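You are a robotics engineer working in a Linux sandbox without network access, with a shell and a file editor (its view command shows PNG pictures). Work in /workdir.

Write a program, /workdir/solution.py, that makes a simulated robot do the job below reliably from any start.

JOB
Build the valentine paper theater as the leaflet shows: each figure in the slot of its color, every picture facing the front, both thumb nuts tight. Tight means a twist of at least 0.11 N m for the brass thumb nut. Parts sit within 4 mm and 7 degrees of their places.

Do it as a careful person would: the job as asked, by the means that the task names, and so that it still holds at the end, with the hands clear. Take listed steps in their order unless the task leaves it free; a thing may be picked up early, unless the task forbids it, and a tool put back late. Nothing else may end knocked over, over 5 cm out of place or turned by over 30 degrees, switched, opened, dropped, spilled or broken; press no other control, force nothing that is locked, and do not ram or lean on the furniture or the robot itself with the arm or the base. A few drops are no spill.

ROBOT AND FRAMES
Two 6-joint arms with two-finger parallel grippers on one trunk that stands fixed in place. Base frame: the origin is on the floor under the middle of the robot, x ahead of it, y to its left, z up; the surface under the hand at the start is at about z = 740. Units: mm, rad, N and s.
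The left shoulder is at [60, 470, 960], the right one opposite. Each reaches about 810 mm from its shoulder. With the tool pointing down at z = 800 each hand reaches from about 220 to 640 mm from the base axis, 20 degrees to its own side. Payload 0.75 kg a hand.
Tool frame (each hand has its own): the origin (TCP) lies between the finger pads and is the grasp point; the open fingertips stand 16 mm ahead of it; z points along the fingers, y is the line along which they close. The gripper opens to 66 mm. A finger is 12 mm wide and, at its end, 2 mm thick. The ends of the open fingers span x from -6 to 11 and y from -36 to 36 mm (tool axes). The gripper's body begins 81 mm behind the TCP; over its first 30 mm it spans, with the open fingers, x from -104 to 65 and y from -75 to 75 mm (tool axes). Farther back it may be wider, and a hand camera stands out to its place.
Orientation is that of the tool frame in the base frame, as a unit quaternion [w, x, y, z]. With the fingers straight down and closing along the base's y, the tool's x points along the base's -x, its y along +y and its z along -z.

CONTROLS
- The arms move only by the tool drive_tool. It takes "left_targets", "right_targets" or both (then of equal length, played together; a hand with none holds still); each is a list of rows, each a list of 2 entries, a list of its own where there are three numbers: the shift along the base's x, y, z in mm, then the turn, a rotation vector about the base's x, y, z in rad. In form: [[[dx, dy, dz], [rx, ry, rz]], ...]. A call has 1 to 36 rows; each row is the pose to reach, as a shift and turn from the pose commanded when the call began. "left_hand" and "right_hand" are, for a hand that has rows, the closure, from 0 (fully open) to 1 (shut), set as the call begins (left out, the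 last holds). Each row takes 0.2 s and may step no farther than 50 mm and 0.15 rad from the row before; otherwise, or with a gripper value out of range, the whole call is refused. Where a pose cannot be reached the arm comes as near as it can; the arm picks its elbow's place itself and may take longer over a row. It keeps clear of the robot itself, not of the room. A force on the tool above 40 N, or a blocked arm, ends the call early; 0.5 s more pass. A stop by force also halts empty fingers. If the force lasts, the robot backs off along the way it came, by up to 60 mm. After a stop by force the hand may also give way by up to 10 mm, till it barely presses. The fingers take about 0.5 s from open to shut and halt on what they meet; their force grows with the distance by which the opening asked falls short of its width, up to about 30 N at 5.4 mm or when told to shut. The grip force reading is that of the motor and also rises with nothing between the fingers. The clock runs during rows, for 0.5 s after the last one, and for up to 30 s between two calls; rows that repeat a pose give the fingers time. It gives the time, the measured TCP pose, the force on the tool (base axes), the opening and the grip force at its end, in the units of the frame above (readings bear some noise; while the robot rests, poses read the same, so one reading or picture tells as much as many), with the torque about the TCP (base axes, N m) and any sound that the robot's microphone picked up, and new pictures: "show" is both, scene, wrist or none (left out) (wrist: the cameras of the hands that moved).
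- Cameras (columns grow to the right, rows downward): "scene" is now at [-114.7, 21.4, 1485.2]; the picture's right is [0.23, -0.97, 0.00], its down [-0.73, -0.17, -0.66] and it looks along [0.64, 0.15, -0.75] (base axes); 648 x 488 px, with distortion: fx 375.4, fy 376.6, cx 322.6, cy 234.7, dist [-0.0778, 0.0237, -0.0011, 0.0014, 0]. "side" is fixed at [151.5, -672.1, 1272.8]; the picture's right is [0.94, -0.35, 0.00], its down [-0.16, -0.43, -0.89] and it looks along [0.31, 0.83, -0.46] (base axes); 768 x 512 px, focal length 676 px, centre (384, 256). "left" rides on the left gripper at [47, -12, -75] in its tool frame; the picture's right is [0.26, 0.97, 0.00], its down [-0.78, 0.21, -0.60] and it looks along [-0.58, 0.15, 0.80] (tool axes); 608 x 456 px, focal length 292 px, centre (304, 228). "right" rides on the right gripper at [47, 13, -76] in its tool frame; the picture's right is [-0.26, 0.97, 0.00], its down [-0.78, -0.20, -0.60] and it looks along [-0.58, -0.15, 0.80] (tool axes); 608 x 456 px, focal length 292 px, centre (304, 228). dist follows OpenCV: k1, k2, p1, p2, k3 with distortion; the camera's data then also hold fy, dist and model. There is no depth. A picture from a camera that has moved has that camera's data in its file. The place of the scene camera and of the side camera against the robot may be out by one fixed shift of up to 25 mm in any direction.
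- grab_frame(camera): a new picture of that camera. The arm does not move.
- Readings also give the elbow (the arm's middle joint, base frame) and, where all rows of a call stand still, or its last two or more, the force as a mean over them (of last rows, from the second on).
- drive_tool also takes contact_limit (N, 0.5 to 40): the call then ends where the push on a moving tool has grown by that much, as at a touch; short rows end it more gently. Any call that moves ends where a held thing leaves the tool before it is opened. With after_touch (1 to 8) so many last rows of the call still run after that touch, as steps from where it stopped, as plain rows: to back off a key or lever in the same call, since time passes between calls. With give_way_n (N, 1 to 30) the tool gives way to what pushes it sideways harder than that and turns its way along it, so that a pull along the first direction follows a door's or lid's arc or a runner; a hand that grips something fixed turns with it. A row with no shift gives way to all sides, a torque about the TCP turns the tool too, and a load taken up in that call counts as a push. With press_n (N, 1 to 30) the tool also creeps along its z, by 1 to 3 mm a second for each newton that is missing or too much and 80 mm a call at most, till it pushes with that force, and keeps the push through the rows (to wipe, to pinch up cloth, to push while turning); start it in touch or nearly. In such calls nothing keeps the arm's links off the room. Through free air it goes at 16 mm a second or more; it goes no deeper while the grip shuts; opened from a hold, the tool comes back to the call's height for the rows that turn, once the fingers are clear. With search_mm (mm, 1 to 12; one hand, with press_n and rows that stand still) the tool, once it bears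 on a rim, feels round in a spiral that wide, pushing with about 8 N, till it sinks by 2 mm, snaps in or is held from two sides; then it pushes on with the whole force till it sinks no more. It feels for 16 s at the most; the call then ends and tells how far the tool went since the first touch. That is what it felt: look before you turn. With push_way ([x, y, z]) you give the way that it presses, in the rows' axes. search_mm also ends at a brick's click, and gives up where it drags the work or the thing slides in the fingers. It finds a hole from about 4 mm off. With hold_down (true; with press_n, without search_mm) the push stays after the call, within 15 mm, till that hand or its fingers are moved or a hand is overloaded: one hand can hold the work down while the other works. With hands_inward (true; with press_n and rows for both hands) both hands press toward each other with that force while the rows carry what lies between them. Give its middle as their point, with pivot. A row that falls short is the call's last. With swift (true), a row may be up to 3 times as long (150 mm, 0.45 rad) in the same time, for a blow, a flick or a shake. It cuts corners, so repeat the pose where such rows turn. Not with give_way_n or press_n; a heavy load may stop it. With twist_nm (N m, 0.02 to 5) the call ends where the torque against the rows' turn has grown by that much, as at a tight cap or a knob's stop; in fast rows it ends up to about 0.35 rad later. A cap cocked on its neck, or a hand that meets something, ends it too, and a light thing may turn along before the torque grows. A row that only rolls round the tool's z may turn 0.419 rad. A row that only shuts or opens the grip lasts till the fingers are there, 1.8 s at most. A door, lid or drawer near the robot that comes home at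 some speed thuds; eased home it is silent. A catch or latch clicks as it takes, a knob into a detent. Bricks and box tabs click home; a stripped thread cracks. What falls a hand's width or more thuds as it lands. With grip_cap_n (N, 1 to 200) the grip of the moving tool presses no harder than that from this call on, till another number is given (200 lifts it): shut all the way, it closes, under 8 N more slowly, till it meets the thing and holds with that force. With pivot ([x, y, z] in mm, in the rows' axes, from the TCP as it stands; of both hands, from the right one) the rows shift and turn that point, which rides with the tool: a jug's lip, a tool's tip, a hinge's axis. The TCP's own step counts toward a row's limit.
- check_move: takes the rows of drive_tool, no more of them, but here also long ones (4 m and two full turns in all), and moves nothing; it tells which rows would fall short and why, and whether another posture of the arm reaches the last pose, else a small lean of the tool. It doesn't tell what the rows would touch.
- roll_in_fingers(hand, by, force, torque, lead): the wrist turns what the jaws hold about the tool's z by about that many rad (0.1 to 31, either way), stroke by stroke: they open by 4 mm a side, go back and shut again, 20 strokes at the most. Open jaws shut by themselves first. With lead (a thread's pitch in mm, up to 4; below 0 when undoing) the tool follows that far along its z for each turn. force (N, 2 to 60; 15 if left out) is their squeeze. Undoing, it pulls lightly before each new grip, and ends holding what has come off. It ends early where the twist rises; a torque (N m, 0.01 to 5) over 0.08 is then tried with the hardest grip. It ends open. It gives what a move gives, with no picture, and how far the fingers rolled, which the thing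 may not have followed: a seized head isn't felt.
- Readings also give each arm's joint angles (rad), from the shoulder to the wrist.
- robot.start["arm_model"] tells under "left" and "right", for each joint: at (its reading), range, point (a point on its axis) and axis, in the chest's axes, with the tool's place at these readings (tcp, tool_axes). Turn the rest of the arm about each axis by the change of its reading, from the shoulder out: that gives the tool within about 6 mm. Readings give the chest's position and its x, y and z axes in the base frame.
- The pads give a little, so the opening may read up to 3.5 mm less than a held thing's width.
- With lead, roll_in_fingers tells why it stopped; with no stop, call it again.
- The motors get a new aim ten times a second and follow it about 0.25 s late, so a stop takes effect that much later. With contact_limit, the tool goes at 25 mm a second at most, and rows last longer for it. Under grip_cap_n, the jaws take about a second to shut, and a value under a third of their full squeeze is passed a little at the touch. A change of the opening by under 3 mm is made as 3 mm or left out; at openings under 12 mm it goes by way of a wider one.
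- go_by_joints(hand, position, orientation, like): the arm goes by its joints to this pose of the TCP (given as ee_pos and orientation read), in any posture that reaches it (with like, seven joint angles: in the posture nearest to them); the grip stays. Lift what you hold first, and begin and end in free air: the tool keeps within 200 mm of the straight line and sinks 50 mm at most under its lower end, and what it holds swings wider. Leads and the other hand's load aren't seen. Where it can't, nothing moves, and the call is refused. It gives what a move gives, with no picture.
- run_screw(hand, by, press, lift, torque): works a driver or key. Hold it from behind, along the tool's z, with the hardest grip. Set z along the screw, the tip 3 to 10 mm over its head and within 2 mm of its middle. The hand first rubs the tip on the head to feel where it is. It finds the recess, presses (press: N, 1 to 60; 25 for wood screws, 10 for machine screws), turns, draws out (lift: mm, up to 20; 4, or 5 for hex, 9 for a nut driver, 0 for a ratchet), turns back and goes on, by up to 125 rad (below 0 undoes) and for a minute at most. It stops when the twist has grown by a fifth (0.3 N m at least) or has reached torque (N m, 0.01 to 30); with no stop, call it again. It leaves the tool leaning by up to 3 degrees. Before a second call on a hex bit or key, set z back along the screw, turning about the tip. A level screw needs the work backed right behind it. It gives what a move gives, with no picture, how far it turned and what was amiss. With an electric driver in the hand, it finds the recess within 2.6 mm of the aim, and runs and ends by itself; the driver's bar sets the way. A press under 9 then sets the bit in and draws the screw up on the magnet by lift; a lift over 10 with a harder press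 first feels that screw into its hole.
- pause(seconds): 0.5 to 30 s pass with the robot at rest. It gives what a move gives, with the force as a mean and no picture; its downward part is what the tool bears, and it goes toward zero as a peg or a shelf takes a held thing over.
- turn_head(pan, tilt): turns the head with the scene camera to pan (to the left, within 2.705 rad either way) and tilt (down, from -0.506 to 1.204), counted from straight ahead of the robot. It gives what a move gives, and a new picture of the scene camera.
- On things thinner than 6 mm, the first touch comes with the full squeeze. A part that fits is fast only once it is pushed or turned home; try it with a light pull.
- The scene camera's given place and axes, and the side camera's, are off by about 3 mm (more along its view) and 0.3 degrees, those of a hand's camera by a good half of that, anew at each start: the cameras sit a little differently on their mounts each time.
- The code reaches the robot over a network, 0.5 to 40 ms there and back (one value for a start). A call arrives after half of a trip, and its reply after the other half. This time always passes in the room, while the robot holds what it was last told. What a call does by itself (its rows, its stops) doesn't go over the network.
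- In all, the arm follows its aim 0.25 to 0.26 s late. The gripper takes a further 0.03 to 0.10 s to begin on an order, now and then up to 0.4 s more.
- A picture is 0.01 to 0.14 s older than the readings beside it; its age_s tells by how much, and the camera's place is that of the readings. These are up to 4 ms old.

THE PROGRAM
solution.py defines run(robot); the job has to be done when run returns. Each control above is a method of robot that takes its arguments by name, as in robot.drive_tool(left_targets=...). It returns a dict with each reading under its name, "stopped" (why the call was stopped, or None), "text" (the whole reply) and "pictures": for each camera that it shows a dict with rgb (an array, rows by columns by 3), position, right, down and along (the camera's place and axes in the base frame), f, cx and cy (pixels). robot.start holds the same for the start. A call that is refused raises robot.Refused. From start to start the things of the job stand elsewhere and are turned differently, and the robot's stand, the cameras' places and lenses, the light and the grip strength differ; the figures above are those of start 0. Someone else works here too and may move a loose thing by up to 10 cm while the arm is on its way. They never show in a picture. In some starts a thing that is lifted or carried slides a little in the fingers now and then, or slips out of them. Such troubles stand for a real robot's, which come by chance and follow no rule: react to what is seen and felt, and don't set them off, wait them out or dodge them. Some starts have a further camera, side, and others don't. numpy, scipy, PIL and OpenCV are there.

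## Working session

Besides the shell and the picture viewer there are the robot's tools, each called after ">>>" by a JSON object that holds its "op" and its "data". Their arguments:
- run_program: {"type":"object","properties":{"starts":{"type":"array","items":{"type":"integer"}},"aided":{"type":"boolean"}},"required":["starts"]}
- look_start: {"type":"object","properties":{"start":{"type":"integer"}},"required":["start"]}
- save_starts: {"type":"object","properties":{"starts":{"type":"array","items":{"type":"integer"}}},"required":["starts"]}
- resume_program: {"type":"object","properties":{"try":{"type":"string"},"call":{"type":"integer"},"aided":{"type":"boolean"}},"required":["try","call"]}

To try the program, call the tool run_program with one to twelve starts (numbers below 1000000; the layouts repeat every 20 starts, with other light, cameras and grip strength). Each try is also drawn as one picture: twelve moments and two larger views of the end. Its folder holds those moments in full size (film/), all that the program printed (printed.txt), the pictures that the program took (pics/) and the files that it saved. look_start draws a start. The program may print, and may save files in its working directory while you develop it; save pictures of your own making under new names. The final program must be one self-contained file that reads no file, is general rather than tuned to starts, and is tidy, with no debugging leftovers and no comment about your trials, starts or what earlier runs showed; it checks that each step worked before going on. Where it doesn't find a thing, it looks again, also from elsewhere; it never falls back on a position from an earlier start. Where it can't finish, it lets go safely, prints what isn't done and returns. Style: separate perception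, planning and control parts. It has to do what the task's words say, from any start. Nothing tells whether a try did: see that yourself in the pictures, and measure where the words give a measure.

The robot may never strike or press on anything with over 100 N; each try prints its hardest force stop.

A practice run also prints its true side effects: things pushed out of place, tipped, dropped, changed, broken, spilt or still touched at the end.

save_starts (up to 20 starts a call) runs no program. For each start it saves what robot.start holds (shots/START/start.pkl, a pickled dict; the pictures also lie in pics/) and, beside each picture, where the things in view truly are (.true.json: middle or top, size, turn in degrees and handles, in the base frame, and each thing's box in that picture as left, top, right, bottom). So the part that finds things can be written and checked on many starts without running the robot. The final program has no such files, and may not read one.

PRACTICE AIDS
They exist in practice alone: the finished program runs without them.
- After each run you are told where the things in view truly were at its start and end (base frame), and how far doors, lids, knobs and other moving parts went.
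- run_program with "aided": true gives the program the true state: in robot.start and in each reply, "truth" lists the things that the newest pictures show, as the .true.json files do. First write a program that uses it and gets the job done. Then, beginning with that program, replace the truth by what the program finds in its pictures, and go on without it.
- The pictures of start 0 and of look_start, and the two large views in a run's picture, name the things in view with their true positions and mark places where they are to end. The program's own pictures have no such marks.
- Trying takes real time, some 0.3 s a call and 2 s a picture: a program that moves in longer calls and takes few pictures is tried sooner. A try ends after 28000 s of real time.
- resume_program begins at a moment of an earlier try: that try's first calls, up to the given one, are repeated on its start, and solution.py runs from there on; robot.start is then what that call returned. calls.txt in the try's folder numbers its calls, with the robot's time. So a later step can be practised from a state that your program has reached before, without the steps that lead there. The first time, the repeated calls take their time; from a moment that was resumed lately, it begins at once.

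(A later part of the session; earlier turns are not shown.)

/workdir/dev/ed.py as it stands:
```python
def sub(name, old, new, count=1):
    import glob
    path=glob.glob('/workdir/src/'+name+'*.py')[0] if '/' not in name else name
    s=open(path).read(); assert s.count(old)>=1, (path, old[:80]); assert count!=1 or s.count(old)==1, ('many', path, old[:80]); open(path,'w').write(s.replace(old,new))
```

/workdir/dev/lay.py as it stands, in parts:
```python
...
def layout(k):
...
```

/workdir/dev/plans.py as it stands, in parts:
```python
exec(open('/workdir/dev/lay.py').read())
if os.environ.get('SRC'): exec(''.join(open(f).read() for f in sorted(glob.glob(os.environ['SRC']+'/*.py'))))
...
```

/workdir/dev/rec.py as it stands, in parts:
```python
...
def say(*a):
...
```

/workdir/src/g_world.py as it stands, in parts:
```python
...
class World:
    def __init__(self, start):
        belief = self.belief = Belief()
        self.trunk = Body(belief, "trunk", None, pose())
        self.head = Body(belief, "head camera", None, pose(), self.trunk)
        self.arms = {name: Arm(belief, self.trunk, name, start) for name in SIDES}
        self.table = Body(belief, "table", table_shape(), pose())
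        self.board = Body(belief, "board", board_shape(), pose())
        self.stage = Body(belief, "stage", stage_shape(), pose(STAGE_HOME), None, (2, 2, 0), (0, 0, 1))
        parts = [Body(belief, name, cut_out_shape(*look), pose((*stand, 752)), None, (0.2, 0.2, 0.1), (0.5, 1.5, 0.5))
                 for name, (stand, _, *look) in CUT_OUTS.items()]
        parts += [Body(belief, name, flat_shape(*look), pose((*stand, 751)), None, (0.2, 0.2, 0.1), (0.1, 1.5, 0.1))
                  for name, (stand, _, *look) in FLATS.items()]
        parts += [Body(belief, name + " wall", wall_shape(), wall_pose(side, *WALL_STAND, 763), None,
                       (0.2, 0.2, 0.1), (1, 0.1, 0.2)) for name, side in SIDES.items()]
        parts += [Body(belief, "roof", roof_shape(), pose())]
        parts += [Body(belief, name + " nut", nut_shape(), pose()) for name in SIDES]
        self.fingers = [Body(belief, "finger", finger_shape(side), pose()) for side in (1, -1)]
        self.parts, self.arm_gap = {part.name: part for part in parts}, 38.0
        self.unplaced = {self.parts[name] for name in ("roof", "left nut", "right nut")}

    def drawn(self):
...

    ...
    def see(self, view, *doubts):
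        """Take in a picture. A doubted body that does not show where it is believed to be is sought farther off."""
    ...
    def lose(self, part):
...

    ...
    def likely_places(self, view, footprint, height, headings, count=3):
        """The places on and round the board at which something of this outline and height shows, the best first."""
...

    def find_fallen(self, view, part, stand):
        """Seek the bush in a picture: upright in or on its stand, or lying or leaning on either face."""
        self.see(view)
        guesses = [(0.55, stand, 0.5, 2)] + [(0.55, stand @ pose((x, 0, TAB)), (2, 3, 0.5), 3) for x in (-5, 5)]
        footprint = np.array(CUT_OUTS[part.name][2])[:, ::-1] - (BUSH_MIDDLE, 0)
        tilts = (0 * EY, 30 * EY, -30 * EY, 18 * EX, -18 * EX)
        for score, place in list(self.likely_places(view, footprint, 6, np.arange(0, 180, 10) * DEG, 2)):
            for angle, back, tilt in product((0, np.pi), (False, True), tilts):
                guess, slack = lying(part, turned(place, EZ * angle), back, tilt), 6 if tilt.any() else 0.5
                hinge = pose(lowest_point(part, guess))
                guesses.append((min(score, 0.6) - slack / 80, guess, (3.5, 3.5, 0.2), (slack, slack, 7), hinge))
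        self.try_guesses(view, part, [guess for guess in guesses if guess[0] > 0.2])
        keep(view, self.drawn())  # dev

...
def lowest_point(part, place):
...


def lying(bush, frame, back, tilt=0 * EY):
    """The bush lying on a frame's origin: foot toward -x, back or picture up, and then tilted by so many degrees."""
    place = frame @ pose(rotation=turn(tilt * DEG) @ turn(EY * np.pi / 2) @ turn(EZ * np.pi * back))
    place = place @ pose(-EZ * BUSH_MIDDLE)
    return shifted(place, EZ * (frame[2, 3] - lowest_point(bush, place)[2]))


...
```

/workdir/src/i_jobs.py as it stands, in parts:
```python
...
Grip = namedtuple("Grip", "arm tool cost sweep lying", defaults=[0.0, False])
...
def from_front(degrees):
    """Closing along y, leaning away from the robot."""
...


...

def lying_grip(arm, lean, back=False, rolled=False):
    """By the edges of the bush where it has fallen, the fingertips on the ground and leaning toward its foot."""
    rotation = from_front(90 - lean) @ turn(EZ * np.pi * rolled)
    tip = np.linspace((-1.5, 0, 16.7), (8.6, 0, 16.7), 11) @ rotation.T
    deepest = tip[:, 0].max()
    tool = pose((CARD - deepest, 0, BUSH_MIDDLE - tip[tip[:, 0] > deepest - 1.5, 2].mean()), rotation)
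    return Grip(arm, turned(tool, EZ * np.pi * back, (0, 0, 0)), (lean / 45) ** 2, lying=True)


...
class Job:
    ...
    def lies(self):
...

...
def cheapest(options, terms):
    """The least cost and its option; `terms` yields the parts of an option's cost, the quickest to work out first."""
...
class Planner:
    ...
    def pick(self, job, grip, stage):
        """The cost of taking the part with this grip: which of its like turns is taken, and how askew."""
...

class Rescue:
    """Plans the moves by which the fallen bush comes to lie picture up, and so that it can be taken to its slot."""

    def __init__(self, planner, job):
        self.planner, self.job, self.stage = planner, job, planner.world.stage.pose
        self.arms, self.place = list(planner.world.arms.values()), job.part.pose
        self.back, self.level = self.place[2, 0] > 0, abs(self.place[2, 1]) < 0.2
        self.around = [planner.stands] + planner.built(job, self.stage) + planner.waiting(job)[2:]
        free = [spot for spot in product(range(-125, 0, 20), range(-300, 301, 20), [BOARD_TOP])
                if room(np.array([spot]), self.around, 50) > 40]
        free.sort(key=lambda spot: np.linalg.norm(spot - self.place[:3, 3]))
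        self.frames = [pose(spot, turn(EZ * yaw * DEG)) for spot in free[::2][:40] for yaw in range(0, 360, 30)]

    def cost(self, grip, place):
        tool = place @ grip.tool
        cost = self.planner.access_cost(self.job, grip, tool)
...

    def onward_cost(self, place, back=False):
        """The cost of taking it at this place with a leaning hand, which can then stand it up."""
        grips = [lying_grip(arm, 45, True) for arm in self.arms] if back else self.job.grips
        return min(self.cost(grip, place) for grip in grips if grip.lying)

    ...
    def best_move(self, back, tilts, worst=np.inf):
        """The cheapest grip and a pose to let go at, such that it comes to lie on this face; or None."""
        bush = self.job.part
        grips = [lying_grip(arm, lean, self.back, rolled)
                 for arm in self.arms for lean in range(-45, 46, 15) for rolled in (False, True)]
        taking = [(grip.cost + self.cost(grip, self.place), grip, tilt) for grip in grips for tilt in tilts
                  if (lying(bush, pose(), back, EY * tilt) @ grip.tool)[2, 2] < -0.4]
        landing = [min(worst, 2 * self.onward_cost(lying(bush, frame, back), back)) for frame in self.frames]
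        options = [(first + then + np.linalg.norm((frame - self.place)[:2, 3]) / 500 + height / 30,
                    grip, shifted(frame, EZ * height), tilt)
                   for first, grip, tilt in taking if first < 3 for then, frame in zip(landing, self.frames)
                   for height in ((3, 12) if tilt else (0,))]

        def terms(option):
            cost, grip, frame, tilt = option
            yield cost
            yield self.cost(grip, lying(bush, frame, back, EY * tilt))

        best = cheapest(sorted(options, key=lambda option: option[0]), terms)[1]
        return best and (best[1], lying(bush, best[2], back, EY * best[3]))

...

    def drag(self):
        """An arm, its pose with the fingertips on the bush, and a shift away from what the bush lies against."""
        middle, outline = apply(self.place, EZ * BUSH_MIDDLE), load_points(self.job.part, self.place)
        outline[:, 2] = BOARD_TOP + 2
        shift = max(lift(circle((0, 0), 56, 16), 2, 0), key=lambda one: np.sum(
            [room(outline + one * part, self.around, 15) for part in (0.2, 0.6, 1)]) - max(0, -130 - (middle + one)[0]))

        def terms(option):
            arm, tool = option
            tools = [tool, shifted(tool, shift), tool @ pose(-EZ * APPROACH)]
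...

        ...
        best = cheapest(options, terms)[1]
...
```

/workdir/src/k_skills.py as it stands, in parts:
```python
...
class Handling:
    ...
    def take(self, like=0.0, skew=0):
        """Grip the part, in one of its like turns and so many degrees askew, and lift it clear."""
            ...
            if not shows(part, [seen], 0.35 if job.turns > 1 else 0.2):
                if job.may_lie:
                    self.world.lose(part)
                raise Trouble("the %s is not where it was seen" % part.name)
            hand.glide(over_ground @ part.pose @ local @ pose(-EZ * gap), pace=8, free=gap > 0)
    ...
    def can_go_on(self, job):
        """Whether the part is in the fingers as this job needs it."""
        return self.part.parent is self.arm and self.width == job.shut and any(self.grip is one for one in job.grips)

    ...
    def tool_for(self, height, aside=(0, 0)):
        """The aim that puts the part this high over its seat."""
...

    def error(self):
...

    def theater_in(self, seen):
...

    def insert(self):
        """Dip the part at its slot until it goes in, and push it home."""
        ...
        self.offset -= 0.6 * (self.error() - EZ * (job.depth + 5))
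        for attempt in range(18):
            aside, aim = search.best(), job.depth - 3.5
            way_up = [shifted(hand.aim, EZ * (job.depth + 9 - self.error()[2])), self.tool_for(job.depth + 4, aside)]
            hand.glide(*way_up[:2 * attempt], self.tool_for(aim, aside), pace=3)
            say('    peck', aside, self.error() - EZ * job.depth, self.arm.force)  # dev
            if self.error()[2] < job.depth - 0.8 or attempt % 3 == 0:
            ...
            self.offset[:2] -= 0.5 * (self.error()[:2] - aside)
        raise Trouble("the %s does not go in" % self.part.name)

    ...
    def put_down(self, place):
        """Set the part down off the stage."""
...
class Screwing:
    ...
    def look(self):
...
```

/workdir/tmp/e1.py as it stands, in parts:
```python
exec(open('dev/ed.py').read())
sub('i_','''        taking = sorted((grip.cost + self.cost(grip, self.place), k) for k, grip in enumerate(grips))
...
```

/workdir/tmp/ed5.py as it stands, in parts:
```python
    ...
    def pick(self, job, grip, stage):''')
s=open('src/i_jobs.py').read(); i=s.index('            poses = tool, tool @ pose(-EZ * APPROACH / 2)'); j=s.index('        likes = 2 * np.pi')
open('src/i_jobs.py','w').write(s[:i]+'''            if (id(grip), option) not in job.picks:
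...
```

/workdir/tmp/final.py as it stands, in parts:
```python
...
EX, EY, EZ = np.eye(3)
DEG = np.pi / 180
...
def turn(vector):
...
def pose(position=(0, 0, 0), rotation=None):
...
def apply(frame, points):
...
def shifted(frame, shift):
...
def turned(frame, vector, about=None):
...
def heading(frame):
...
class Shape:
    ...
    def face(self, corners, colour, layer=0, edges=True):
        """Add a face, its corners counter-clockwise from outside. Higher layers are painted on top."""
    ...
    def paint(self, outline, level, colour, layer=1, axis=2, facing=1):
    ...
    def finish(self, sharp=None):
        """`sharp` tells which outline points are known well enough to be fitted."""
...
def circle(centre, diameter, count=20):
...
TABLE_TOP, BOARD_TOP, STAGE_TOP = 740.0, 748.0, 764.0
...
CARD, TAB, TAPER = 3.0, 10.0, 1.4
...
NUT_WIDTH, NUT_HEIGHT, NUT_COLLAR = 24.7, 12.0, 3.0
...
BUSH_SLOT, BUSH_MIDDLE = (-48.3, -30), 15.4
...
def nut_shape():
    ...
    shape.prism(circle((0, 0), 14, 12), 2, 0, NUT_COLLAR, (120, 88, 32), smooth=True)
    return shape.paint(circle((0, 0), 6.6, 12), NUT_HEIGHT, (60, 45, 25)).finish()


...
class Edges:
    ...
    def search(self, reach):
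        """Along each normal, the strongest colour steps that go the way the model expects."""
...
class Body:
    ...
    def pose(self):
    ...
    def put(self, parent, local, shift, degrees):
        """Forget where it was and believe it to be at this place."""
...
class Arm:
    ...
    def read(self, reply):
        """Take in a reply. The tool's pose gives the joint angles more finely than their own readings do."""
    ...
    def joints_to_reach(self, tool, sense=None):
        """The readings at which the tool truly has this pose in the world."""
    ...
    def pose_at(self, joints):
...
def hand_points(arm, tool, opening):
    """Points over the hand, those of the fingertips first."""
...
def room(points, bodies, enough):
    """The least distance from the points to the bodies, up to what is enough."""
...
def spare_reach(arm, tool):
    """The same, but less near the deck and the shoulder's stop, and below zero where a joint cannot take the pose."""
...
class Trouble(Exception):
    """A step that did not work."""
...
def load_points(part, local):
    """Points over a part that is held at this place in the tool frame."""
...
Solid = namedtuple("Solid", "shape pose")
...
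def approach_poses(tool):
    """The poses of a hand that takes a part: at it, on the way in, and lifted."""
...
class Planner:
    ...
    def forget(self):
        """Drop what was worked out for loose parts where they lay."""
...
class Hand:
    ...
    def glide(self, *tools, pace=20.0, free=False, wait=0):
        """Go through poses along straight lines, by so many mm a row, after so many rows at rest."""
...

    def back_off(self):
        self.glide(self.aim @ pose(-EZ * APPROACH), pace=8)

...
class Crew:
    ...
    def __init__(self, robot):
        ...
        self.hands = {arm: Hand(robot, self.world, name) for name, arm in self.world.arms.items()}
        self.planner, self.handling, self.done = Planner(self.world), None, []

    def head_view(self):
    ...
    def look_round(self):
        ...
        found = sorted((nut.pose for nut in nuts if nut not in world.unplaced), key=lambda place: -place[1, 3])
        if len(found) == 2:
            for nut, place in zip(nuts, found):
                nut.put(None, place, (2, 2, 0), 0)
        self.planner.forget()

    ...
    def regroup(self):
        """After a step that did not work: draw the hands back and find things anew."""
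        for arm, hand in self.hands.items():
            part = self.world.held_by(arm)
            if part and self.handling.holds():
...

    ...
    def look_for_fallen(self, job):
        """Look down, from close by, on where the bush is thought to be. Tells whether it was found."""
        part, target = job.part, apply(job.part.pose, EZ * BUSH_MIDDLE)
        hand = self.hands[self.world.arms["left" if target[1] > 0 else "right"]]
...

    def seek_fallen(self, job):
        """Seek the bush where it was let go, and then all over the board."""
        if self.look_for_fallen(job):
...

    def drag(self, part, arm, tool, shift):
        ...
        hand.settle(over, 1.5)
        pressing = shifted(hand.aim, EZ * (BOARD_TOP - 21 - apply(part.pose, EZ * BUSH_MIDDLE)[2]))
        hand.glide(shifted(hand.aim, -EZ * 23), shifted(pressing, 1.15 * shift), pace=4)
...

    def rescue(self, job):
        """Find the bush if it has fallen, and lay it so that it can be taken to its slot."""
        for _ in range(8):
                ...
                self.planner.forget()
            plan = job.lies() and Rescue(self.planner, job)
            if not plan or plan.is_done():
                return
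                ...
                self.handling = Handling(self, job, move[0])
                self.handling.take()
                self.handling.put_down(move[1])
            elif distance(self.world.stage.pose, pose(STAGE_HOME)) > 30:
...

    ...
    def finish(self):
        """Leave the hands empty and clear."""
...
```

View /workdir/tmp/n1.png

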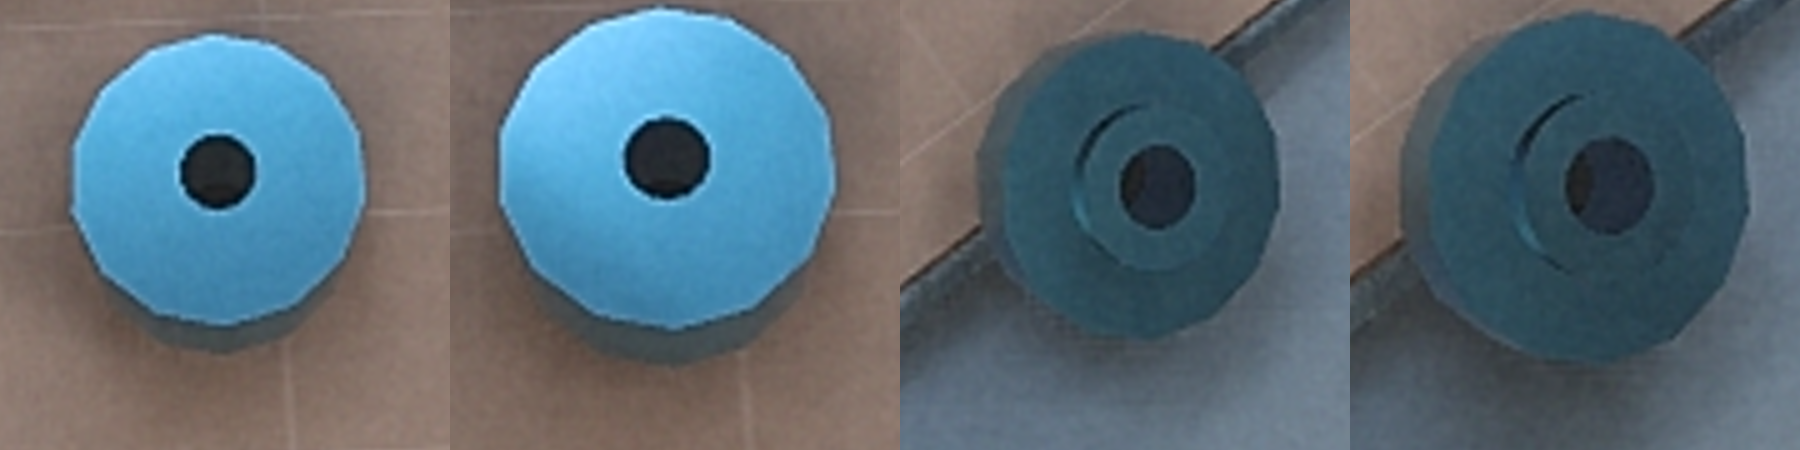

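```bash
cd /workdir; export OMP_NUM_THREADS=1 OPENBLAS_NUM_THREADS=1
python3 - <<'EOF'
exec(open('dev/ed.py').read())
# --- kit
sub('c_','''    return shape.paint(circle((0, 0), 6.6, 12), NUT_HEIGHT, (60, 45, 25)).finish()''',
'''    hole = circle((0, 0), 6.6, 12)
    return shape.paint(hole, NUT_HEIGHT, (60, 45, 25)).paint(hole, 0, (60, 45, 25), facing=-1).finish()''')
# --- world
sub('g_','''    def find_fallen(self, view, part, stand):
        """Seek the bush in a picture: upright in or on its stand, or lying or leaning on either face."""
        self.see(view)
        guesses = [(0.55, stand, 0.5, 2)] + [(0.55, stand @ pose((x, 0, TAB)), (2, 3, 0.5), 3) for x in (-5, 5)]
''','''    def nut_guesses(self, view, part):
        """On either face, level or leaning, or on edge."""
        tips = [(0, 0), (180, 0), *product((20, 160), range(0, 360, 90)), *product([90], range(0, 360, 30))]
        for score, place in list(self.likely_places(view, circle((0, 0), NUT_WIDTH - 3), 8, [0.0], 2)):
            for tilt, angle in tips:
                guess, slack = tipped(part, turned(place, EZ * angle * DEG), tilt), 8 if tilt % 90 else 0.3
                spreads = (3.5, 3.5, 0.2), (slack, slack, 12 * (tilt == 90)), pose(apply(guess, EZ * NUT_HEIGHT / 2))
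                yield (min(score, 0.6) - slack / 80, guess, *spreads)

    def bush_guesses(self, view, part, stand):
        """Upright in or on its stand, or lying or leaning on either face."""
        yield from [(0.55, stand, 0.5, 2)] + [(0.55, stand @ pose((x, 0, TAB)), (2, 3, 0.5), 3) for x in (-5, 5)]
''')
sub('g_','''                guesses.append((min(score, 0.6) - slack / 80, guess, (3.5, 3.5, 0.2), (slack, slack, 7), hinge))
        self.try_guesses''','''                yield min(score, 0.6) - slack / 80, guess, (3.5, 3.5, 0.2), (slack, slack, 7), hinge

    def find_fallen(self, view, part, stand):
        """Seek the bush or a nut in a picture, whichever way up it has come to lie."""
        self.see(view)
        guesses = self.bush_guesses(view, part, stand) if part.name == "bush" else self.nut_guesses(view, part)
        self.try_guesses''')
sub('g_','''def lying(bush, frame, back, tilt=0 * EY):''','''def middle_of(part):
    return apply(part.pose, EZ * part.shape.corners[:, 2].max() / 2)


def resting(part, place, frame):
    return shifted(place, EZ * (frame[2, 3] - lowest_point(part, place)[2]))


def tipped(nut, frame, tilt):
    """A nut on a frame's origin, tipped by so many degrees about that frame's y."""
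    return resting(nut, frame @ pose(rotation=turn(EY * tilt * DEG)) @ pose(-EZ * NUT_HEIGHT / 2), frame)


def lying(bush, frame, back, tilt=0 * EY):''')
sub('g_','''    place = place @ pose(-EZ * BUSH_MIDDLE)
    return shifted(place, EZ * (frame[2, 3] - lowest_point(bush, place)[2]))
''','''    return resting(bush, place @ pose(-EZ * BUSH_MIDDLE), frame)
''')
# --- jobs
sub('i_','''def lying_grip(arm, lean''','''def rim_grip(arm, angle, rolled):
    """By the rim of a nut that lies any way up, the fingers so many degrees off its axis."""
    rotation = from_front(angle) @ turn(EZ * np.pi * rolled)
    return Grip(arm, pose((0, 0, 3.5 if angle > 90 else 9.5), rotation) @ pose((-3, 0, -12)), 0.0, lying=True)


def lying_grip(arm, lean''')
sub('i_','''class Rescue:
    """Plans the moves by which the fallen bush comes to lie picture up, and so that it can be taken to its slot."""

    def __init__(self, planner, job):
        self.planner, self.job, self.stage = planner, job, planner.world.stage.pose
        self.arms, self.place = list(planner.world.arms.values()), job.part.pose
        self.back, self.level = self.place[2, 0] > 0, abs(self.place[2, 1]) < 0.2
''','''class Rescue:
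    """Plans for a part that has fallen. A move is a grip, a pose to let go at, and the like turn that is taken."""

    def __init__(self, planner, job):
        self.planner, self.job, self.stage = planner, job, planner.world.stage.pose
        self.arms, self.place = list(planner.world.arms.values()), job.part.pose
''')
s=open('src/i_jobs.py').read()
a=s.index('    def onward_cost(self, place, back=False):'); b=s.index('    def drag(self):')
bush=s[a:b]; drag=s[b:]
drag=drag.replace('with the fingertips on the bush, and a shift away from what the bush lies against','with the fingertips on the part, and a shift away from what that lies against').replace('apply(self.place, EZ * BUSH_MIDDLE)','middle_of(self.job.part)')
bush=bush.replace("return best and (best[1], lying(bush, best[2], back, EY * best[3]))","return best and (best[1], lying(bush, best[2], back, EY * best[3]), 0.0)")
s=s[:a]+drag.rstrip('\n')+'''


class BushRescue(Rescue):
    """The bush has to lie picture up, and so that it can be taken to its slot."""

    def __init__(self, planner, job):
        super().__init__(planner, job)
        self.back, self.level = self.place[2, 0] > 0, abs(self.place[2, 1]) < 0.2

'''+bush.rstrip('\n')+'''


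class NutRescue(Rescue):
    """A nut has to lie level and collar down where its hand can take it. It is turned over by quarter turns."""

    LIKES, LEAN = np.arange(20) * 18 * DEG, 42

    def cost(self, grip, place):
        tool = place @ grip.tool
        if tool[2, 2] > -0.5 or room(hand_points(grip.arm, tool, self.job.open), [self.planner.world.board], 0) < -1.5:
            return np.inf
        return super().cost(grip, place)

    def grips(self, *angles):
        return [rim_grip(arm, angle, rolled) for arm in self.arms for angle in angles for rolled in (False, True)]

    def is_done(self):
        return self.place[2, 2] > 0.99 and any(self.planner.pick(self.job, grip, self.stage)[0] < 1.5
                                               for grip in self.job.grips)

    def best_move(self, angles, tilt, onward):
        """The cheapest move by fingers at one of these angles, after which it rests at this tilt for an onward grip."""
        nut, options = self.job.part, []
        for angle in angles:
            for grip in self.grips(angle):
                first, like = min((self.cost(grip, self.place @ pose(rotation=turn(EZ * like))), like)
                                  for like in self.LIKES)
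                options += [(first + np.linalg.norm((frame - self.place)[:2, 3]) / 500, grip, frame,
                             max(tilt, angle - self.LEAN), like) for frame in self.frames if first < 3]

        def terms(option):
            cost, grip, frame, lean, _ = option
            yield cost
            yield self.cost(grip, tipped(nut, frame, lean))
            yield min(self.cost(one, tipped(nut, frame, tilt)) for one in onward)

        best = cheapest(sorted(options, key=lambda option: option[0]), terms)[1]
        return best and (best[1], tipped(nut, best[2], best[3]), best[4])

    def next_move(self):
        return (self.best_move((0, 25, 45, 52, 60), 0, self.job.grips[:1])
                or self.best_move((70, 90, 110, 133, 140), 90, self.grips(48))
                or self.best_move((160, 180), 180, self.grips(135)))
'''
open('src/i_jobs.py','w').write(s)
# --- hand
sub('j_','''    def back_off(self):''','''    def run_up(self, tool, way):
        """The pose from which each joint turns this way to get to the tool, and so rests as it did the last time."""
        return self.arm.pose_at(self.arm.joints_to_reach(tool) - 0.008 * np.sign(way))

    def back_off(self):''')
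# --- skills
sub('k_','''        for attempt in range(18):
            aside, aim = search.best(), job.depth - 3.5
            way_up = [shifted(hand.aim, EZ * (job.depth + 9 - self.error()[2])), self.tool_for(job.depth + 4, aside)]
            hand.glide(*way_up[:2 * attempt], self.tool_for(aim, aside), pace=3)
''','''        for attempt in range(10 if job.thread else 18):
            aside, aim = search.best(), job.depth - 3.5
            if attempt:
                hand.glide(*self.way_up(aside, way_down), self.tool_for(aim, aside), pace=3)
            else:
                hand.glide(self.tool_for(aim, aside), pace=3)
                way_down = hand.way
''')
sub('k_','''    def insert(self):''','''    def way_up(self, aside, way_down):
        """The poses through which the part is lifted and brought over its slot again."""
        over, hand = self.tool_for(self.job.depth + 5, aside), self.hand
        return shifted(hand.aim, EZ * (self.job.depth + 9 - self.error()[2])), hand.run_up(over, way_down), over

    def is_stuck(self):
        """Whether the theater comes along when the part is lifted. Then it is in its slot, and is lowered again."""
        low, before = self.hand.aim, self.theater_in(self.watcher.look())
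        self.hand.glide(shifted(low, EZ * 22), pace=4)
        after = self.theater_in(self.watcher.look())
        say('    stuck?', before, after)  # dev
        if after < before / 2:
            self.hand.glide(low, pace=4)
        return after < before / 2

    def insert(self):''')
sub('k_','''        raise Trouble("the %s does not go in" % self.part.name)''','''        if not self.is_stuck():
            raise Trouble("the %s does not go in" % self.part.name)''')
sub('k_','''        """Whether the part is in the fingers as this job needs it."""
        return self.part.parent is self.arm and self.width == job.shut and any(self.grip is one for one in job.grips)''',
'''        """Whether the part is in the fingers as this job needs it. A nut may have tilted unseen, and is taken anew."""
        return (self.part.parent is self.arm and self.width == job.shut and not job.thread
                and any(self.grip is one for one in job.grips))''')
# --- run
sub('l_','''        self.planner, self.handling, self.done = Planner(self.world), None, []
''','''        self.planner, self.handling, self.done, self.nuts_upset = Planner(self.world), None, [], False
''')
sub('l_','''        if len(found) == 2:
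            for nut, place in zip(nuts, found):
                nut.put(None, place, (2, 2, 0), 0)
''','''        world.unplaced.update(nuts)
        for nut, place in zip(nuts[-1:] if len(found) == 1 and found[0][1, 3] < 0 else nuts, found):
            nut.put(None, place, (2, 2, 0), 0)
            world.unplaced.remove(nut)
''')
sub('l_','''        """After a step that did not work: draw the hands back and find things anew."""
''','''        """After a step that did not work: draw the hands back and find things anew."""
        self.nuts_upset = self.nuts_upset or self.handling and self.handling.job.thread
''')
sub('l_','''on where the bush is thought to be. Tells whether it was found."""
        part, target = job.part, apply(job.part.pose, EZ * BUSH_MIDDLE)''','''on where the part is thought to be. Tells whether it was found."""
        part, target = job.part, middle_of(job.part)''')
sub('l_','''"""Seek the bush where it was let go''','''"""Seek the part where it was let go''')
sub('l_','''BOARD_TOP - 21 - apply(part.pose, EZ * BUSH_MIDDLE)[2]''','''BOARD_TOP - 21 - middle_of(part)[2]''')
sub('l_','''        """Find the bush if it has fallen, and lay it so that it can be taken to its slot."""''','''        """Find the bush or a nut if it has fallen, and lay it so that it can be taken to its place."""''')
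sub('l_','''            plan = job.lies() and Rescue(self.planner, job)
            say('RESCUE', apply(job.part.pose, EZ * BUSH_MIDDLE),''','''            plan = NutRescue(self.planner, job) if job.thread else job.lies() and BushRescue(self.planner, job)
            say('RESCUE', middle_of(job.part),''')
sub('l_','''                self.handling.take()
                self.handling.put_down(move[1])''','''                self.handling.take(move[2])
                self.handling.put_down(move[1])''')
sub('l_','''        if job.may_lie:
            self.rescue(job)
''','''        if job.thread and self.nuts_upset and job.part.parent is None:
            self.world.lose(job.part)
        if job.may_lie or job.thread and job.part in self.world.unplaced:
            self.rescue(job)
''')
EOF
cat dev/lay.py; cat dev/fallen.py; sed -n '/^class Rescue/,$p' src/i_jobs.py | head -50
```

```text
exec(open('/workdir/dev/vis2.py').read())
def layout(k):
    st=pickle.load(open(f'/workdir/shots/{k}/start.pkl','rb')); T=json.load(open(f'/workdir/shots/{k}/pics/000_scene.true.json'))['things']
    for c in('left','right','side'):
        f=f'/workdir/shots/{k}/pics/000_{c}.true.json'
        if os.path.exists(f): T+=[t for t in json.load(open(f))['things'] if not any(u['name']==t['name'] and u['centre']==t['centre'] for u in T)]
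    b=[t for t in T if 'board' in t['name']][0]['centre']; w=World(st); w.trunk.put(None,pose((-b[0],-b[1],0)),0,0)
    r=[t for t in T if 'roof' in t['name']][0]
    w.parts['roof'].put(None,pose((r['centre'][0]-b[0],r['centre'][1]-b[1],r['centre'][2]-10),turn(EZ*(r['yaw']+90)*DEG)),0,0)
    N=sorted([t for t in T if 'nut' in t['name']],key=lambda t:-t['centre'][1])
    for n,t in zip(SIDES,N): w.parts[n+' nut'].put(None,pose((t['centre'][0]-b[0],t['centre'][1]-b[1],748)),0,0)
    w.unplaced=set(); return w,b[:2],T,st
def tilt(g): return round(np.arccos(-g.tool[2,2])/DEG)
exec(open('/workdir/dev/vis2.py').read())
cases=eval(sys.argv[1]); tiles=[]
for run,k0,n in cases:
    R=Run(run); w=R.w
    for k in [k for k in sorted(R.K) if k>=k0][:n]:
        P=R.K[k]['bodies']; w.unplaced=set(w.parts.values())
        for name,p in P.items():
            if name!='bush': R.B[name].put(None,p,0,0); w.unplaced.discard(R.B[name])
        cam=Body(w.belief,'cam',None,R.K[k]['pose'],None,3,0.5); v=View(pic(R.L,k),cam); part=w.parts['bush']
        C=[]; say=lambda *a: C.append(a) if 'candidate' in a[0] else None; t0=time.time()
        w.find_fallen(v,part,pose((-70,-155,752))); C.sort(key=lambda c:-c[3])
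        T=[x for x in R.L[k][2].get('truth',[]) if 'bush' in x['name']]; b=[x for x in R.L[0][2]['truth'] if 'stage' in x['name'] or 'board' in x['name']]
        b=np.array(b[0]['centre'][:2])-((41,0) if 'stage' in b[0]['name'] else (0,0))
        print(run,k,list(R.L[k][2]['pictures'])[0],'found' if part not in w.unplaced else 'no',apply(part.pose,EZ*16.2).round(),round(np.arccos(part.pose[2,2])/DEG),round(part.pose[2,0],2),'|',[(np.array(x['centre'])-(*b,0),x['tilt']) for x in T],np.round([c[3] for c in C[:4]],2),round(time.time()-t0,1))
        if len(sys.argv)>2:
            v.pose=cam.pose; E=Edges(v,Drawing(v,w.drawn()),[part,w.board]); E.search(3); ag=(E.strength*np.exp(-0.5*(E.offset/0.8)**2)).sum(1)*3
            c=np.clip(v.project(apply(part.pose,EZ*16)).astype(int),60,[v.width-60,v.height-60]); tiles.append(overlay(v,E,ag,4,(c[0]-60,c[1]-60,c[0]+60,c[1]+60),flip=False))
if tiles: cv2.imwrite('tmp/o.png',np.hstack(tiles)[:,:,::-1])
class Rescue:
    """Plans for a part that has fallen. A move is a grip, a pose to let go at, and the like turn that is taken."""

    def __init__(self, planner, job):
        self.planner, self.job, self.stage = planner, job, planner.world.stage.pose
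        self.arms, self.place = list(planner.world.arms.values()), job.part.pose
        self.around = [planner.stands] + planner.built(job, self.stage) + planner.waiting(job)[2:]
        free = [spot for spot in product(range(-125, 0, 20), range(-300, 301, 20), [BOARD_TOP])
                if room(np.array([spot]), self.around, 50) > 40]
        free.sort(key=lambda spot: np.linalg.norm(spot - self.place[:3, 3]))
        self.frames = [pose(spot, turn(EZ * yaw * DEG)) for spot in free[::2][:40] for yaw in range(0, 360, 30)]

    def cost(self, grip, place):
        tool = place @ grip.tool
        cost = self.planner.access_cost(self.job, grip, tool)
        return cost + self.planner.theater_cost(self.job, grip, tool, self.stage) if np.isfinite(cost) else cost

    def drag(self):
        """An arm, its pose with the fingertips on the part, and a shift away from what that lies against."""
        middle, outline = middle_of(self.job.part), load_points(self.job.part, self.place)
        outline[:, 2] = BOARD_TOP + 2
        shift = max(lift(circle((0, 0), 56, 16), 2, 0), key=lambda one: np.sum(
            [room(outline + one * part, self.around, 15) for part in (0.2, 0.6, 1)]) - max(0, -130 - (middle + one)[0]))

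        def terms(option):
            arm, tool = option
            tools = [tool, shifted(tool, shift), tool @ pose(-EZ * APPROACH)]
            yield (1 + tool[2, 2]) * 3 + stretch_cost(min(spare_reach(arm, one) for one in tools))
            yield pinch_cost(clearance(arm, tools, 10, self.around) + 2)

        options = [(arm, pose(middle, leaning(bearing * DEG, tilt * DEG, bearing * DEG)) @ pose((-3, 0, -16.7)))
                   for arm in self.arms for bearing in range(-90, 91, 30) for tilt in (5, 20, 35)]
        best = cheapest(options, terms)[1]
        if best is None:
            raise Trouble("no hand can get at the " + self.job.part.name)
        return (*best, shift)


class BushRescue(Rescue):
    """The bush has to lie picture up, and so that it can be taken to its slot."""

    def __init__(self, planner, job):
        super().__init__(planner, job)
        self.back, self.level = self.place[2, 0] > 0, abs(self.place[2, 1]) < 0.2

    def onward_cost(self, place, back=False):
        """The cost of taking it at this place with a leaning hand, which can then stand it up."""
        grips = [lying_grip(arm, 45, True) for arm in self.arms] if back else self.job.grips
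        return min(self.cost(grip, place) for grip in grips if grip.lying)
```

```bash
cd /workdir; export OMP_NUM_THREADS=1 OPENBLAS_NUM_THREADS=1
cat > dev/nutplan.py <<'EOF'
exec(open('/workdir/dev/lay.py').read())
rng=np.random.default_rng(int(sys.argv[1]))
for k in eval(sys.argv[2]):
    w,b,T,st=layout(k); P=Planner(w); job=[j for j in P.jobs if j.part.name=='left nut'][0]
    if len(sys.argv)<4:
        for j in P.jobs[:P.jobs.index(job)]: j.part.put(j.base,j.seat_on_base,0,0)
        w.stage.put(None,pose((0,-20,STAGE_TOP)),0,0)
    else: P.jobs.remove(job); P.jobs.insert(0,job)
    for case in range(3):
        while 1:
            spot=(rng.uniform(-190,60),rng.uniform(0,260)); z=748 if spot[0]>-160 else 740
            pl=tipped(job.part,pose((*spot,z),turn(EZ*rng.uniform(0,6.3))),[180,90,180][case])
            if room(load_points(job.part,pl)+EZ*1,[x for x in w.drawn() if x is not job.part],3)>0: break
        job.part.put(None,pl,0,0); out=[]
        for it in range(5):
            t=time.time(); P.forget(); plan=NutRescue(P,job)
            if plan.is_done(): out.append('done'); break
            m=plan.next_move()
            if not m: out.append('NONE %.0fs'%(time.time()-t)); break
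            tl=np.arccos(m[1][2,2])/DEG; out.append('%s a%.0f->%.0f@%s %.0fs'%(m[0].arm.name,np.arccos(-m[0].tool[2,2])/DEG,tl,m[1][:2,3].round(),time.time()-t))
            job.part.put(None,tipped(job.part,pose((*middle_of(Solid(job.part.shape,m[1]))[:2],748),turn(EZ*(heading(m[1]@pose(rotation=turn(EZ*np.pi/2)))-np.pi/2))),round(tl/90)*90),0,0)
        print(k,b,np.round(spot),[180,90,180][case],out,flush=True)
EOF
(timeout 200 python3 dev/nutplan.py 1 "[0,6,2]" > tmp/a.txt 2>&1 &) ; timeout 200 python3 dev/nutplan.py 2 "[1,5,15]" > tmp/b.txt 2>&1; sleep 3; cat tmp/a.txt tmp/b.txt
```

```text
0 [460.0, 73.0] [-62. 247.] 180 ['left a140->98@[-125.  306.] 2s', 'left a45->3@[-125.  300.] 1s', 'done']
0 [460.0, 73.0] [47. 81.] 90 ['NONE 0s']
0 [460.0, 73.0] [ 17. 106.] 180 ['left a140->98@[-125.  -94.] 3s', 'right a60->18@[-127. -120.] 3s', 'done']
6 [560.0, -27.0] [-183.  196.] 180 ['left a160->180@[-125.  180.] 7s', 'left a160->180@[-125.  180.] 6s', 'left a160->180@[-125.  180.] 6s', 'left a160->180@[-125.  180.] 6s', 'left a160->180@[-125.  180.] 6s']
6 [560.0, -27.0] [-108.  205.] 90 ['left a60->18@[-127.  180.] 0s', 'done']
1 [460.0, 23.0] [-125.   78.] 180 ['left a133->91@[-125.  306.] 3s', 'left a45->3@[-125.  300.] 1s', 'done']
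1 [460.0, 23.0] [-143.   14.] 90 ['left a60->18@[-127.  139.] 1s', 'done']
1 [460.0, 23.0] [-26. 146.] 180 ['left a140->98@[-125.  306.] 2s', 'left a45->3@[-125.  300.] 1s', 'done']
5 [510.0, 23.0] [-32. 252.] 180 ['left a160->180@[-25. 260.] 6s', 'left a160->180@[-25. 260.] 5s', 'left a160->180@[-25. 260.] 6s', 'left a160->180@[-25. 260.] 6s', 'left a160->180@[-25. 260.] 6s']
5 [510.0, 23.0] [-62. 232.] 90 ['left a60->18@[-45. 242.] 0s', 'done']
5 [510.0, 23.0] [-140.  230.] 180 ['left a133->91@[-125.  306.] 1s', 'left a45->3@[-125.  300.] 1s', 'done']
15 [560.0, -27.0] [ 22. 168.] 180 ['left a160->180@[-25. 260.] 3s', 'left a160->180@[-25. 260.] 4s', 'left a160->180@[-25. 260.] 5s', 'left a160->180@[-25. 260.] 4s', 'left a160->180@[-25. 260.] 4s']
15 [560.0, -27.0] [-80. 232.] 90 ['left a110->90@[-48. 235.] 2s', 'left a52->10@[-45. 241.] 0s', 'done']
15 [560.0, -27.0] [ 17. 129.] 180 ['NONE 0s']
```

```bash
cd /workdir; export OMP_NUM_THREADS=1 OPENBLAS_NUM_THREADS=1
cat > tmp/np2.py <<'EOF'
exec(open('/workdir/dev/lay.py').read())
w,b,T,st=layout(6); P=Planner(w); job=[j for j in P.jobs if j.part.name=='left nut'][0]
for j in P.jobs[:P.jobs.index(job)]: j.part.put(j.base,j.seat_on_base,0,0)
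w.stage.put(None,pose((0,-20,STAGE_TOP)),0,0)
job.part.put(None,tipped(job.part,pose((-125,180,748)),180),0,0); plan=NutRescue(P,job); arm=w.arms['left']
print(len(plan.frames)//12,sorted({tuple(f[:2,3]) for f in plan.frames}))
for spot in [(-125,180),(-125,300),(-25,260),(-125,100)]:
  for ang,tilt in((133,180),(140,180),(133,91),(140,98),(48,90)):
    for rolled in (0,1):
        g=rim_grip(arm,ang,rolled); out=[]
        for yaw in range(0,360,30):
            pl=tipped(job.part,pose((*spot,748),turn(EZ*yaw*DEG)),tilt); tool=pl@g.tool
            c=plan.cost(g,pl); out.append('%4.1f'%c if np.isfinite(c) else ' rch' if min(spare_reach(arm,t) for t in approach_poses(tool))<=0 else ' clr')
        print(spot,ang,tilt,rolled,*out)
EOF
python3 tmp/np2.py
```

```text
14 [(np.float64(-125.0), np.float64(0.0)), (np.float64(-125.0), np.float64(100.0)), (np.float64(-125.0), np.float64(140.0)), (np.float64(-125.0), np.float64(180.0)), (np.float64(-105.0), np.float64(-100.0)), (np.float64(-45.0), np.float64(-240.0)), (np.float64(-45.0), np.float64(-220.0)), (np.float64(-45.0), np.float64(220.0)), (np.float64(-25.0), np.float64(-260.0)), (np.float64(-25.0), np.float64(200.0)), (np.float64(-25.0), np.float64(240.0)), (np.float64(-25.0), np.float64(260.0)), (np.float64(-5.0), np.float64(-160.0)), (np.float64(-5.0), np.float64(160.0))]
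(-125, 180) 133 180 0  rch  clr  clr  clr  clr  clr  0.0  clr  clr  rch  rch  rch
(-125, 180) 133 180 1  rch  clr  clr  0.4  0.5  0.0  0.0  0.0  0.0  rch  rch  rch
(-125, 180) 140 180 0  rch  clr  clr  0.3  0.4  rch  0.0  0.0  0.0  rch  rch  rch
(-125, 180) 140 180 1  rch  clr  clr  0.1  0.2  rch  0.0  0.0  0.0  rch  rch  rch
(-125, 180) 133 91 0  0.0  0.0  0.0  rch  rch  rch  rch  clr  clr  0.0  0.2  0.0
(-125, 180) 133 91 1  0.0  0.0  0.0  rch  rch  rch  rch  clr  clr  0.1  0.3  0.0
(-125, 180) 140 98 0  0.0  0.0  0.0  rch  rch  rch  rch  clr  clr  0.0  0.1  0.0
(-125, 180) 140 98 1  0.0  0.0  0.0  rch  rch  rch  rch  clr  clr  0.1  0.2  0.0
(-125, 180) 48 90 0  rch  clr  clr  0.1  0.3  0.0  0.0  0.0  0.0  rch  rch  rch
(-125, 180) 48 90 1  rch  clr  clr  0.0  0.2  0.0  0.0  0.0  0.0  rch  rch  rch
(-125, 300) 133 180 0  rch  clr  clr  clr  clr  rch  0.0  clr  clr  clr  rch  rch
(-125, 300) 133 180 1  rch  0.5  0.5  0.0  0.0  rch  0.0  0.0  0.5  0.1  1.4  rch
(-125, 300) 140 180 0  clr  0.4  0.4  0.0  0.0  rch  0.0  0.0  0.3  0.1  clr  clr
(-125, 300) 140 180 1  0.1  0.1  0.2  0.0  0.0  rch  0.0  0.0  0.2  0.0  0.2  rch
(-125, 300) 133 91 0  0.0  0.0  0.0  0.0  0.4  rch  0.4  0.0  0.1  0.0  0.0  rch
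(-125, 300) 133 91 1  0.0  0.0  0.1  0.2  clr  rch  clr  0.4  0.2  0.0  0.0  rch
(-125, 300) 140 98 0  0.0  0.0  0.0  0.0  0.4  rch  0.4  0.0  0.1  0.0  0.0  rch
(-125, 300) 140 98 1  0.0  0.0  0.1  0.2  clr  rch  clr  0.3  0.2  0.0  0.0  rch
(-125, 300) 48 90 0  clr  0.4  0.3  0.0  0.0  rch  0.0  0.0  0.1  0.3  clr  rch
(-125, 300) 48 90 1  0.4  0.1  0.2  0.0  0.0  rch  0.0  0.0  0.1  0.0  0.5  rch
(-25, 260) 133 180 0  rch  rch  clr  clr  clr  clr  clr  clr  clr  rch  rch  rch
(-25, 260) 133 180 1  rch  rch  clr  0.7  0.0  rch  0.5  clr  clr  rch  rch  rch
(-25, 260) 140 180 0  rch  rch  0.7  0.4  0.0  rch  0.3  clr  clr  rch  rch  rch
(-25, 260) 140 180 1  rch  rch  0.5  0.3  0.0  rch  0.2  clr  clr  rch  rch  rch
(-25, 260) 133 91 0  0.0  clr  clr  rch  rch  rch  rch  rch  0.3  0.1  0.0  rch
(-25, 260) 133 91 1  0.1  clr  clr  rch  rch  rch  rch  rch  0.4  0.2  0.0  rch
(-25, 260) 140 98 0  0.0  clr  clr  rch  rch  rch  rch  rch  0.2  0.1  0.0  rch
(-25, 260) 140 98 1  0.1  clr  clr  rch  rch  rch  rch  rch  0.4  0.2  0.0  rch
(-25, 260) 48 90 0  rch  rch  0.5  0.2  0.0  rch  0.1  clr  clr  rch  rch  rch
(-25, 260) 48 90 1  rch  rch  0.3  0.1  0.0  rch  0.1  clr  clr  rch  rch  rch
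(-125, 100) 133 180 0  rch  rch  clr  clr  clr  clr  0.0  clr  rch  rch  rch  rch
(-125, 100) 133 180 1  rch  rch  clr  clr  0.0  0.0  0.0  0.0  rch  rch  rch  rch
(-125, 100) 140 180 0  rch  rch  clr  clr  rch  0.0  0.0  0.0  rch  rch  rch  rch
(-125, 100) 140 180 1  rch  rch  clr  clr  rch  0.0  0.0  0.0  rch  rch  rch  rch
(-125, 100) 133 91 0  0.0  0.0  rch  rch  rch  rch  rch  rch  clr  clr  0.0  0.0
(-125, 100) 133 91 1  0.0  0.0  rch  rch  rch  rch  rch  rch  clr  clr  0.0  0.0
(-125, 100) 140 98 0  0.0  0.0  rch  rch  rch  rch  rch  rch  clr  clr  0.0  0.0
(-125, 100) 140 98 1  0.0  0.0  rch  rch  rch  rch  rch  rch  clr  clr  0.0  0.0
(-125, 100) 48 90 0  rch  rch  clr  clr  0.0  0.0  0.0  0.0  rch  rch  rch  rch
(-125, 100) 48 90 1  rch  rch  clr  clr  0.0  0.0  0.0  0.0  rch  rch  rch  rch
```

```bash
cd /workdir; export OMP_NUM_THREADS=1 OPENBLAS_NUM_THREADS=1
python3 - <<'EOF'
exec(open('dev/ed.py').read())
sub('i_','''self.around, 50) > 40]''','''self.around, 50) > job.shut / 2 + 11.5]''')
sub('i_','''                options += [(first + np.linalg.norm((frame - self.place)[:2, 3]) / 500, grip, frame,
                             max(tilt, angle - self.LEAN), like) for frame in self.frames if first < 3]
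''','''                lean = max(tilt, angle - self.LEAN)
                options += [(first + (lean - tilt) / 100 + np.linalg.norm((frame - self.place)[:2, 3]) / 500,
                             grip, frame, lean, like) for frame in self.frames if first < 3]
''')
sub('i_','''        return (self.best_move((0, 25, 45, 52, 60), 0, self.job.grips[:1])
                or self.best_move((70, 90, 110, 133, 140), 90, self.grips(48))''','''        """Let go at a tilt of under 50 degrees, it falls onto its collar."""
        return (self.best_move((0, 25, 48, 62, 76, 90), 0, self.job.grips[:1])
                or self.best_move((110, 133, 138), 90, self.grips(62, 90))''')
EOF
(timeout 200 python3 dev/nutplan.py 1 "[0,6,2]" > tmp/a.txt 2>&1 &) ; timeout 200 python3 dev/nutplan.py 2 "[1,5,15]" > tmp/b.txt 2>&1; sleep 3; cat tmp/a.txt tmp/b.txt;  timeout 200 python3 dev/nutplan.py 3 "[3,4]" first
```

```text
0 [460.0, 73.0] [-62. 247.] 180 ['left a133->91@[-45. 246.] 1s', 'left a76->34@[-45. 243.] 1s', 'done']
0 [460.0, 73.0] [47. 81.] 90 ['NONE 0s']
0 [460.0, 73.0] [ 17. 106.] 180 ['left a138->96@[-28. 265.] 5s', 'left a62->20@[-26. 262.] 1s', 'done']
6 [560.0, -27.0] [-183.  196.] 180 ['left a133->91@[-131.  160.] 1s', 'left a76->34@[-128.  160.] 0s', 'done']
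6 [560.0, -27.0] [-108.  205.] 90 ['left a48->6@[-106.  180.] 1s', 'done']
6 [560.0, -27.0] [-139.   68.] 180 ['left a133->91@[-131.  120.] 3s', 'left a90->48@[-129.  118.] 0s', 'left a90->48@[-129.  118.] 1s', 'left a90->48@[-129.  118.] 1s', 'left a90->48@[-129.  118.] 1s']
2 [410.0, 23.0] [-120.  126.] 180 ['left a138->96@[-45. 246.] 3s', 'left a76->34@[-45. 243.] 1s', 'done']
2 [410.0, 23.0] [ 50. 188.] 90 ['left a110->90@[  1. 200.] 1s', 'left a76->34@[-22. 182.] 1s', 'done']
2 [410.0, 23.0] [  4. 159.] 180 ['left a138->96@[-45. 246.] 2s', 'left a76->34@[-45. 243.] 1s', 'done']
1 [460.0, 23.0] [-125.   78.] 180 ['left a133->91@[-128.   95.] 2s', 'left a90->48@[-129.   98.] 1s', 'left a76->34@[-128.   98.] 0s', 'done']
1 [460.0, 23.0] [-143.   14.] 90 ['left a48->6@[-125.  119.] 2s', 'done']
1 [460.0, 23.0] [-26. 146.] 180 ['left a138->96@[-48. 265.] 3s', 'left a76->34@[-47. 263.] 1s', 'done']
5 [510.0, 23.0] [-32. 252.] 180 ['left a133->91@[-28. 265.] 1s', 'left a62->20@[-26. 262.] 0s', 'done']
5 [510.0, 23.0] [-62. 232.] 90 ['left a90->48@[-43. 244.] 1s', 'left a76->34@[-45. 243.] 1s', 'done']
5 [510.0, 23.0] [-140.  230.] 180 ['left a133->91@[-128.  285.] 1s', 'left a62->20@[-126.  282.] 0s', 'done']
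15 [560.0, -27.0] [ 22. 168.] 180 ['left a138->96@[-28. 245.] 1s', 'left a90->48@[-27. 244.] 1s', 'left a90->48@[-27. 244.] 1s', 'left a90->48@[-27. 244.] 1s', 'left a90->48@[-27. 244.] 1s']
15 [560.0, -27.0] [-80. 232.] 90 ['left a133->91@[-42. 225.] 1s', 'left a76->34@[-43. 223.] 0s', 'done']
15 [560.0, -27.0] [ 17. 129.] 180 ['NONE 0s']
3 [460.0, 73.0] [-44.  24.] 180 ['left a138->96@[-70.   3.] 2s', 'left a90->48@[-69.  -2.] 1s', 'left a62->20@[-67.   1.] 1s', 'done']
3 [460.0, 73.0] [-115.  193.] 90 ['left a62->20@[-127.  139.] 1s', 'done']
3 [460.0, 73.0] [-135.  216.] 180 ['left a133->91@[-128.  195.] 5s', 'left a90->48@[-129.  138.] 3s', 'left a90->48@[-129.  138.] 1s', 'left a90->48@[-129.  138.] 1s', 'left a90->48@[-129.  138.] 1s']
4 [460.0, 23.0] [-19. 213.] 180 ['left a160->180@[-105.  160.] 3s', 'left a133->91@[-102.    5.] 7s', 'right a76->34@[-108.    0.] 2s', 'done']
4 [460.0, 23.0] [ -0. 228.] 90 ['NONE 0s']
4 [460.0, 23.0] [ 22. 102.] 180 ['NONE 1s']
```

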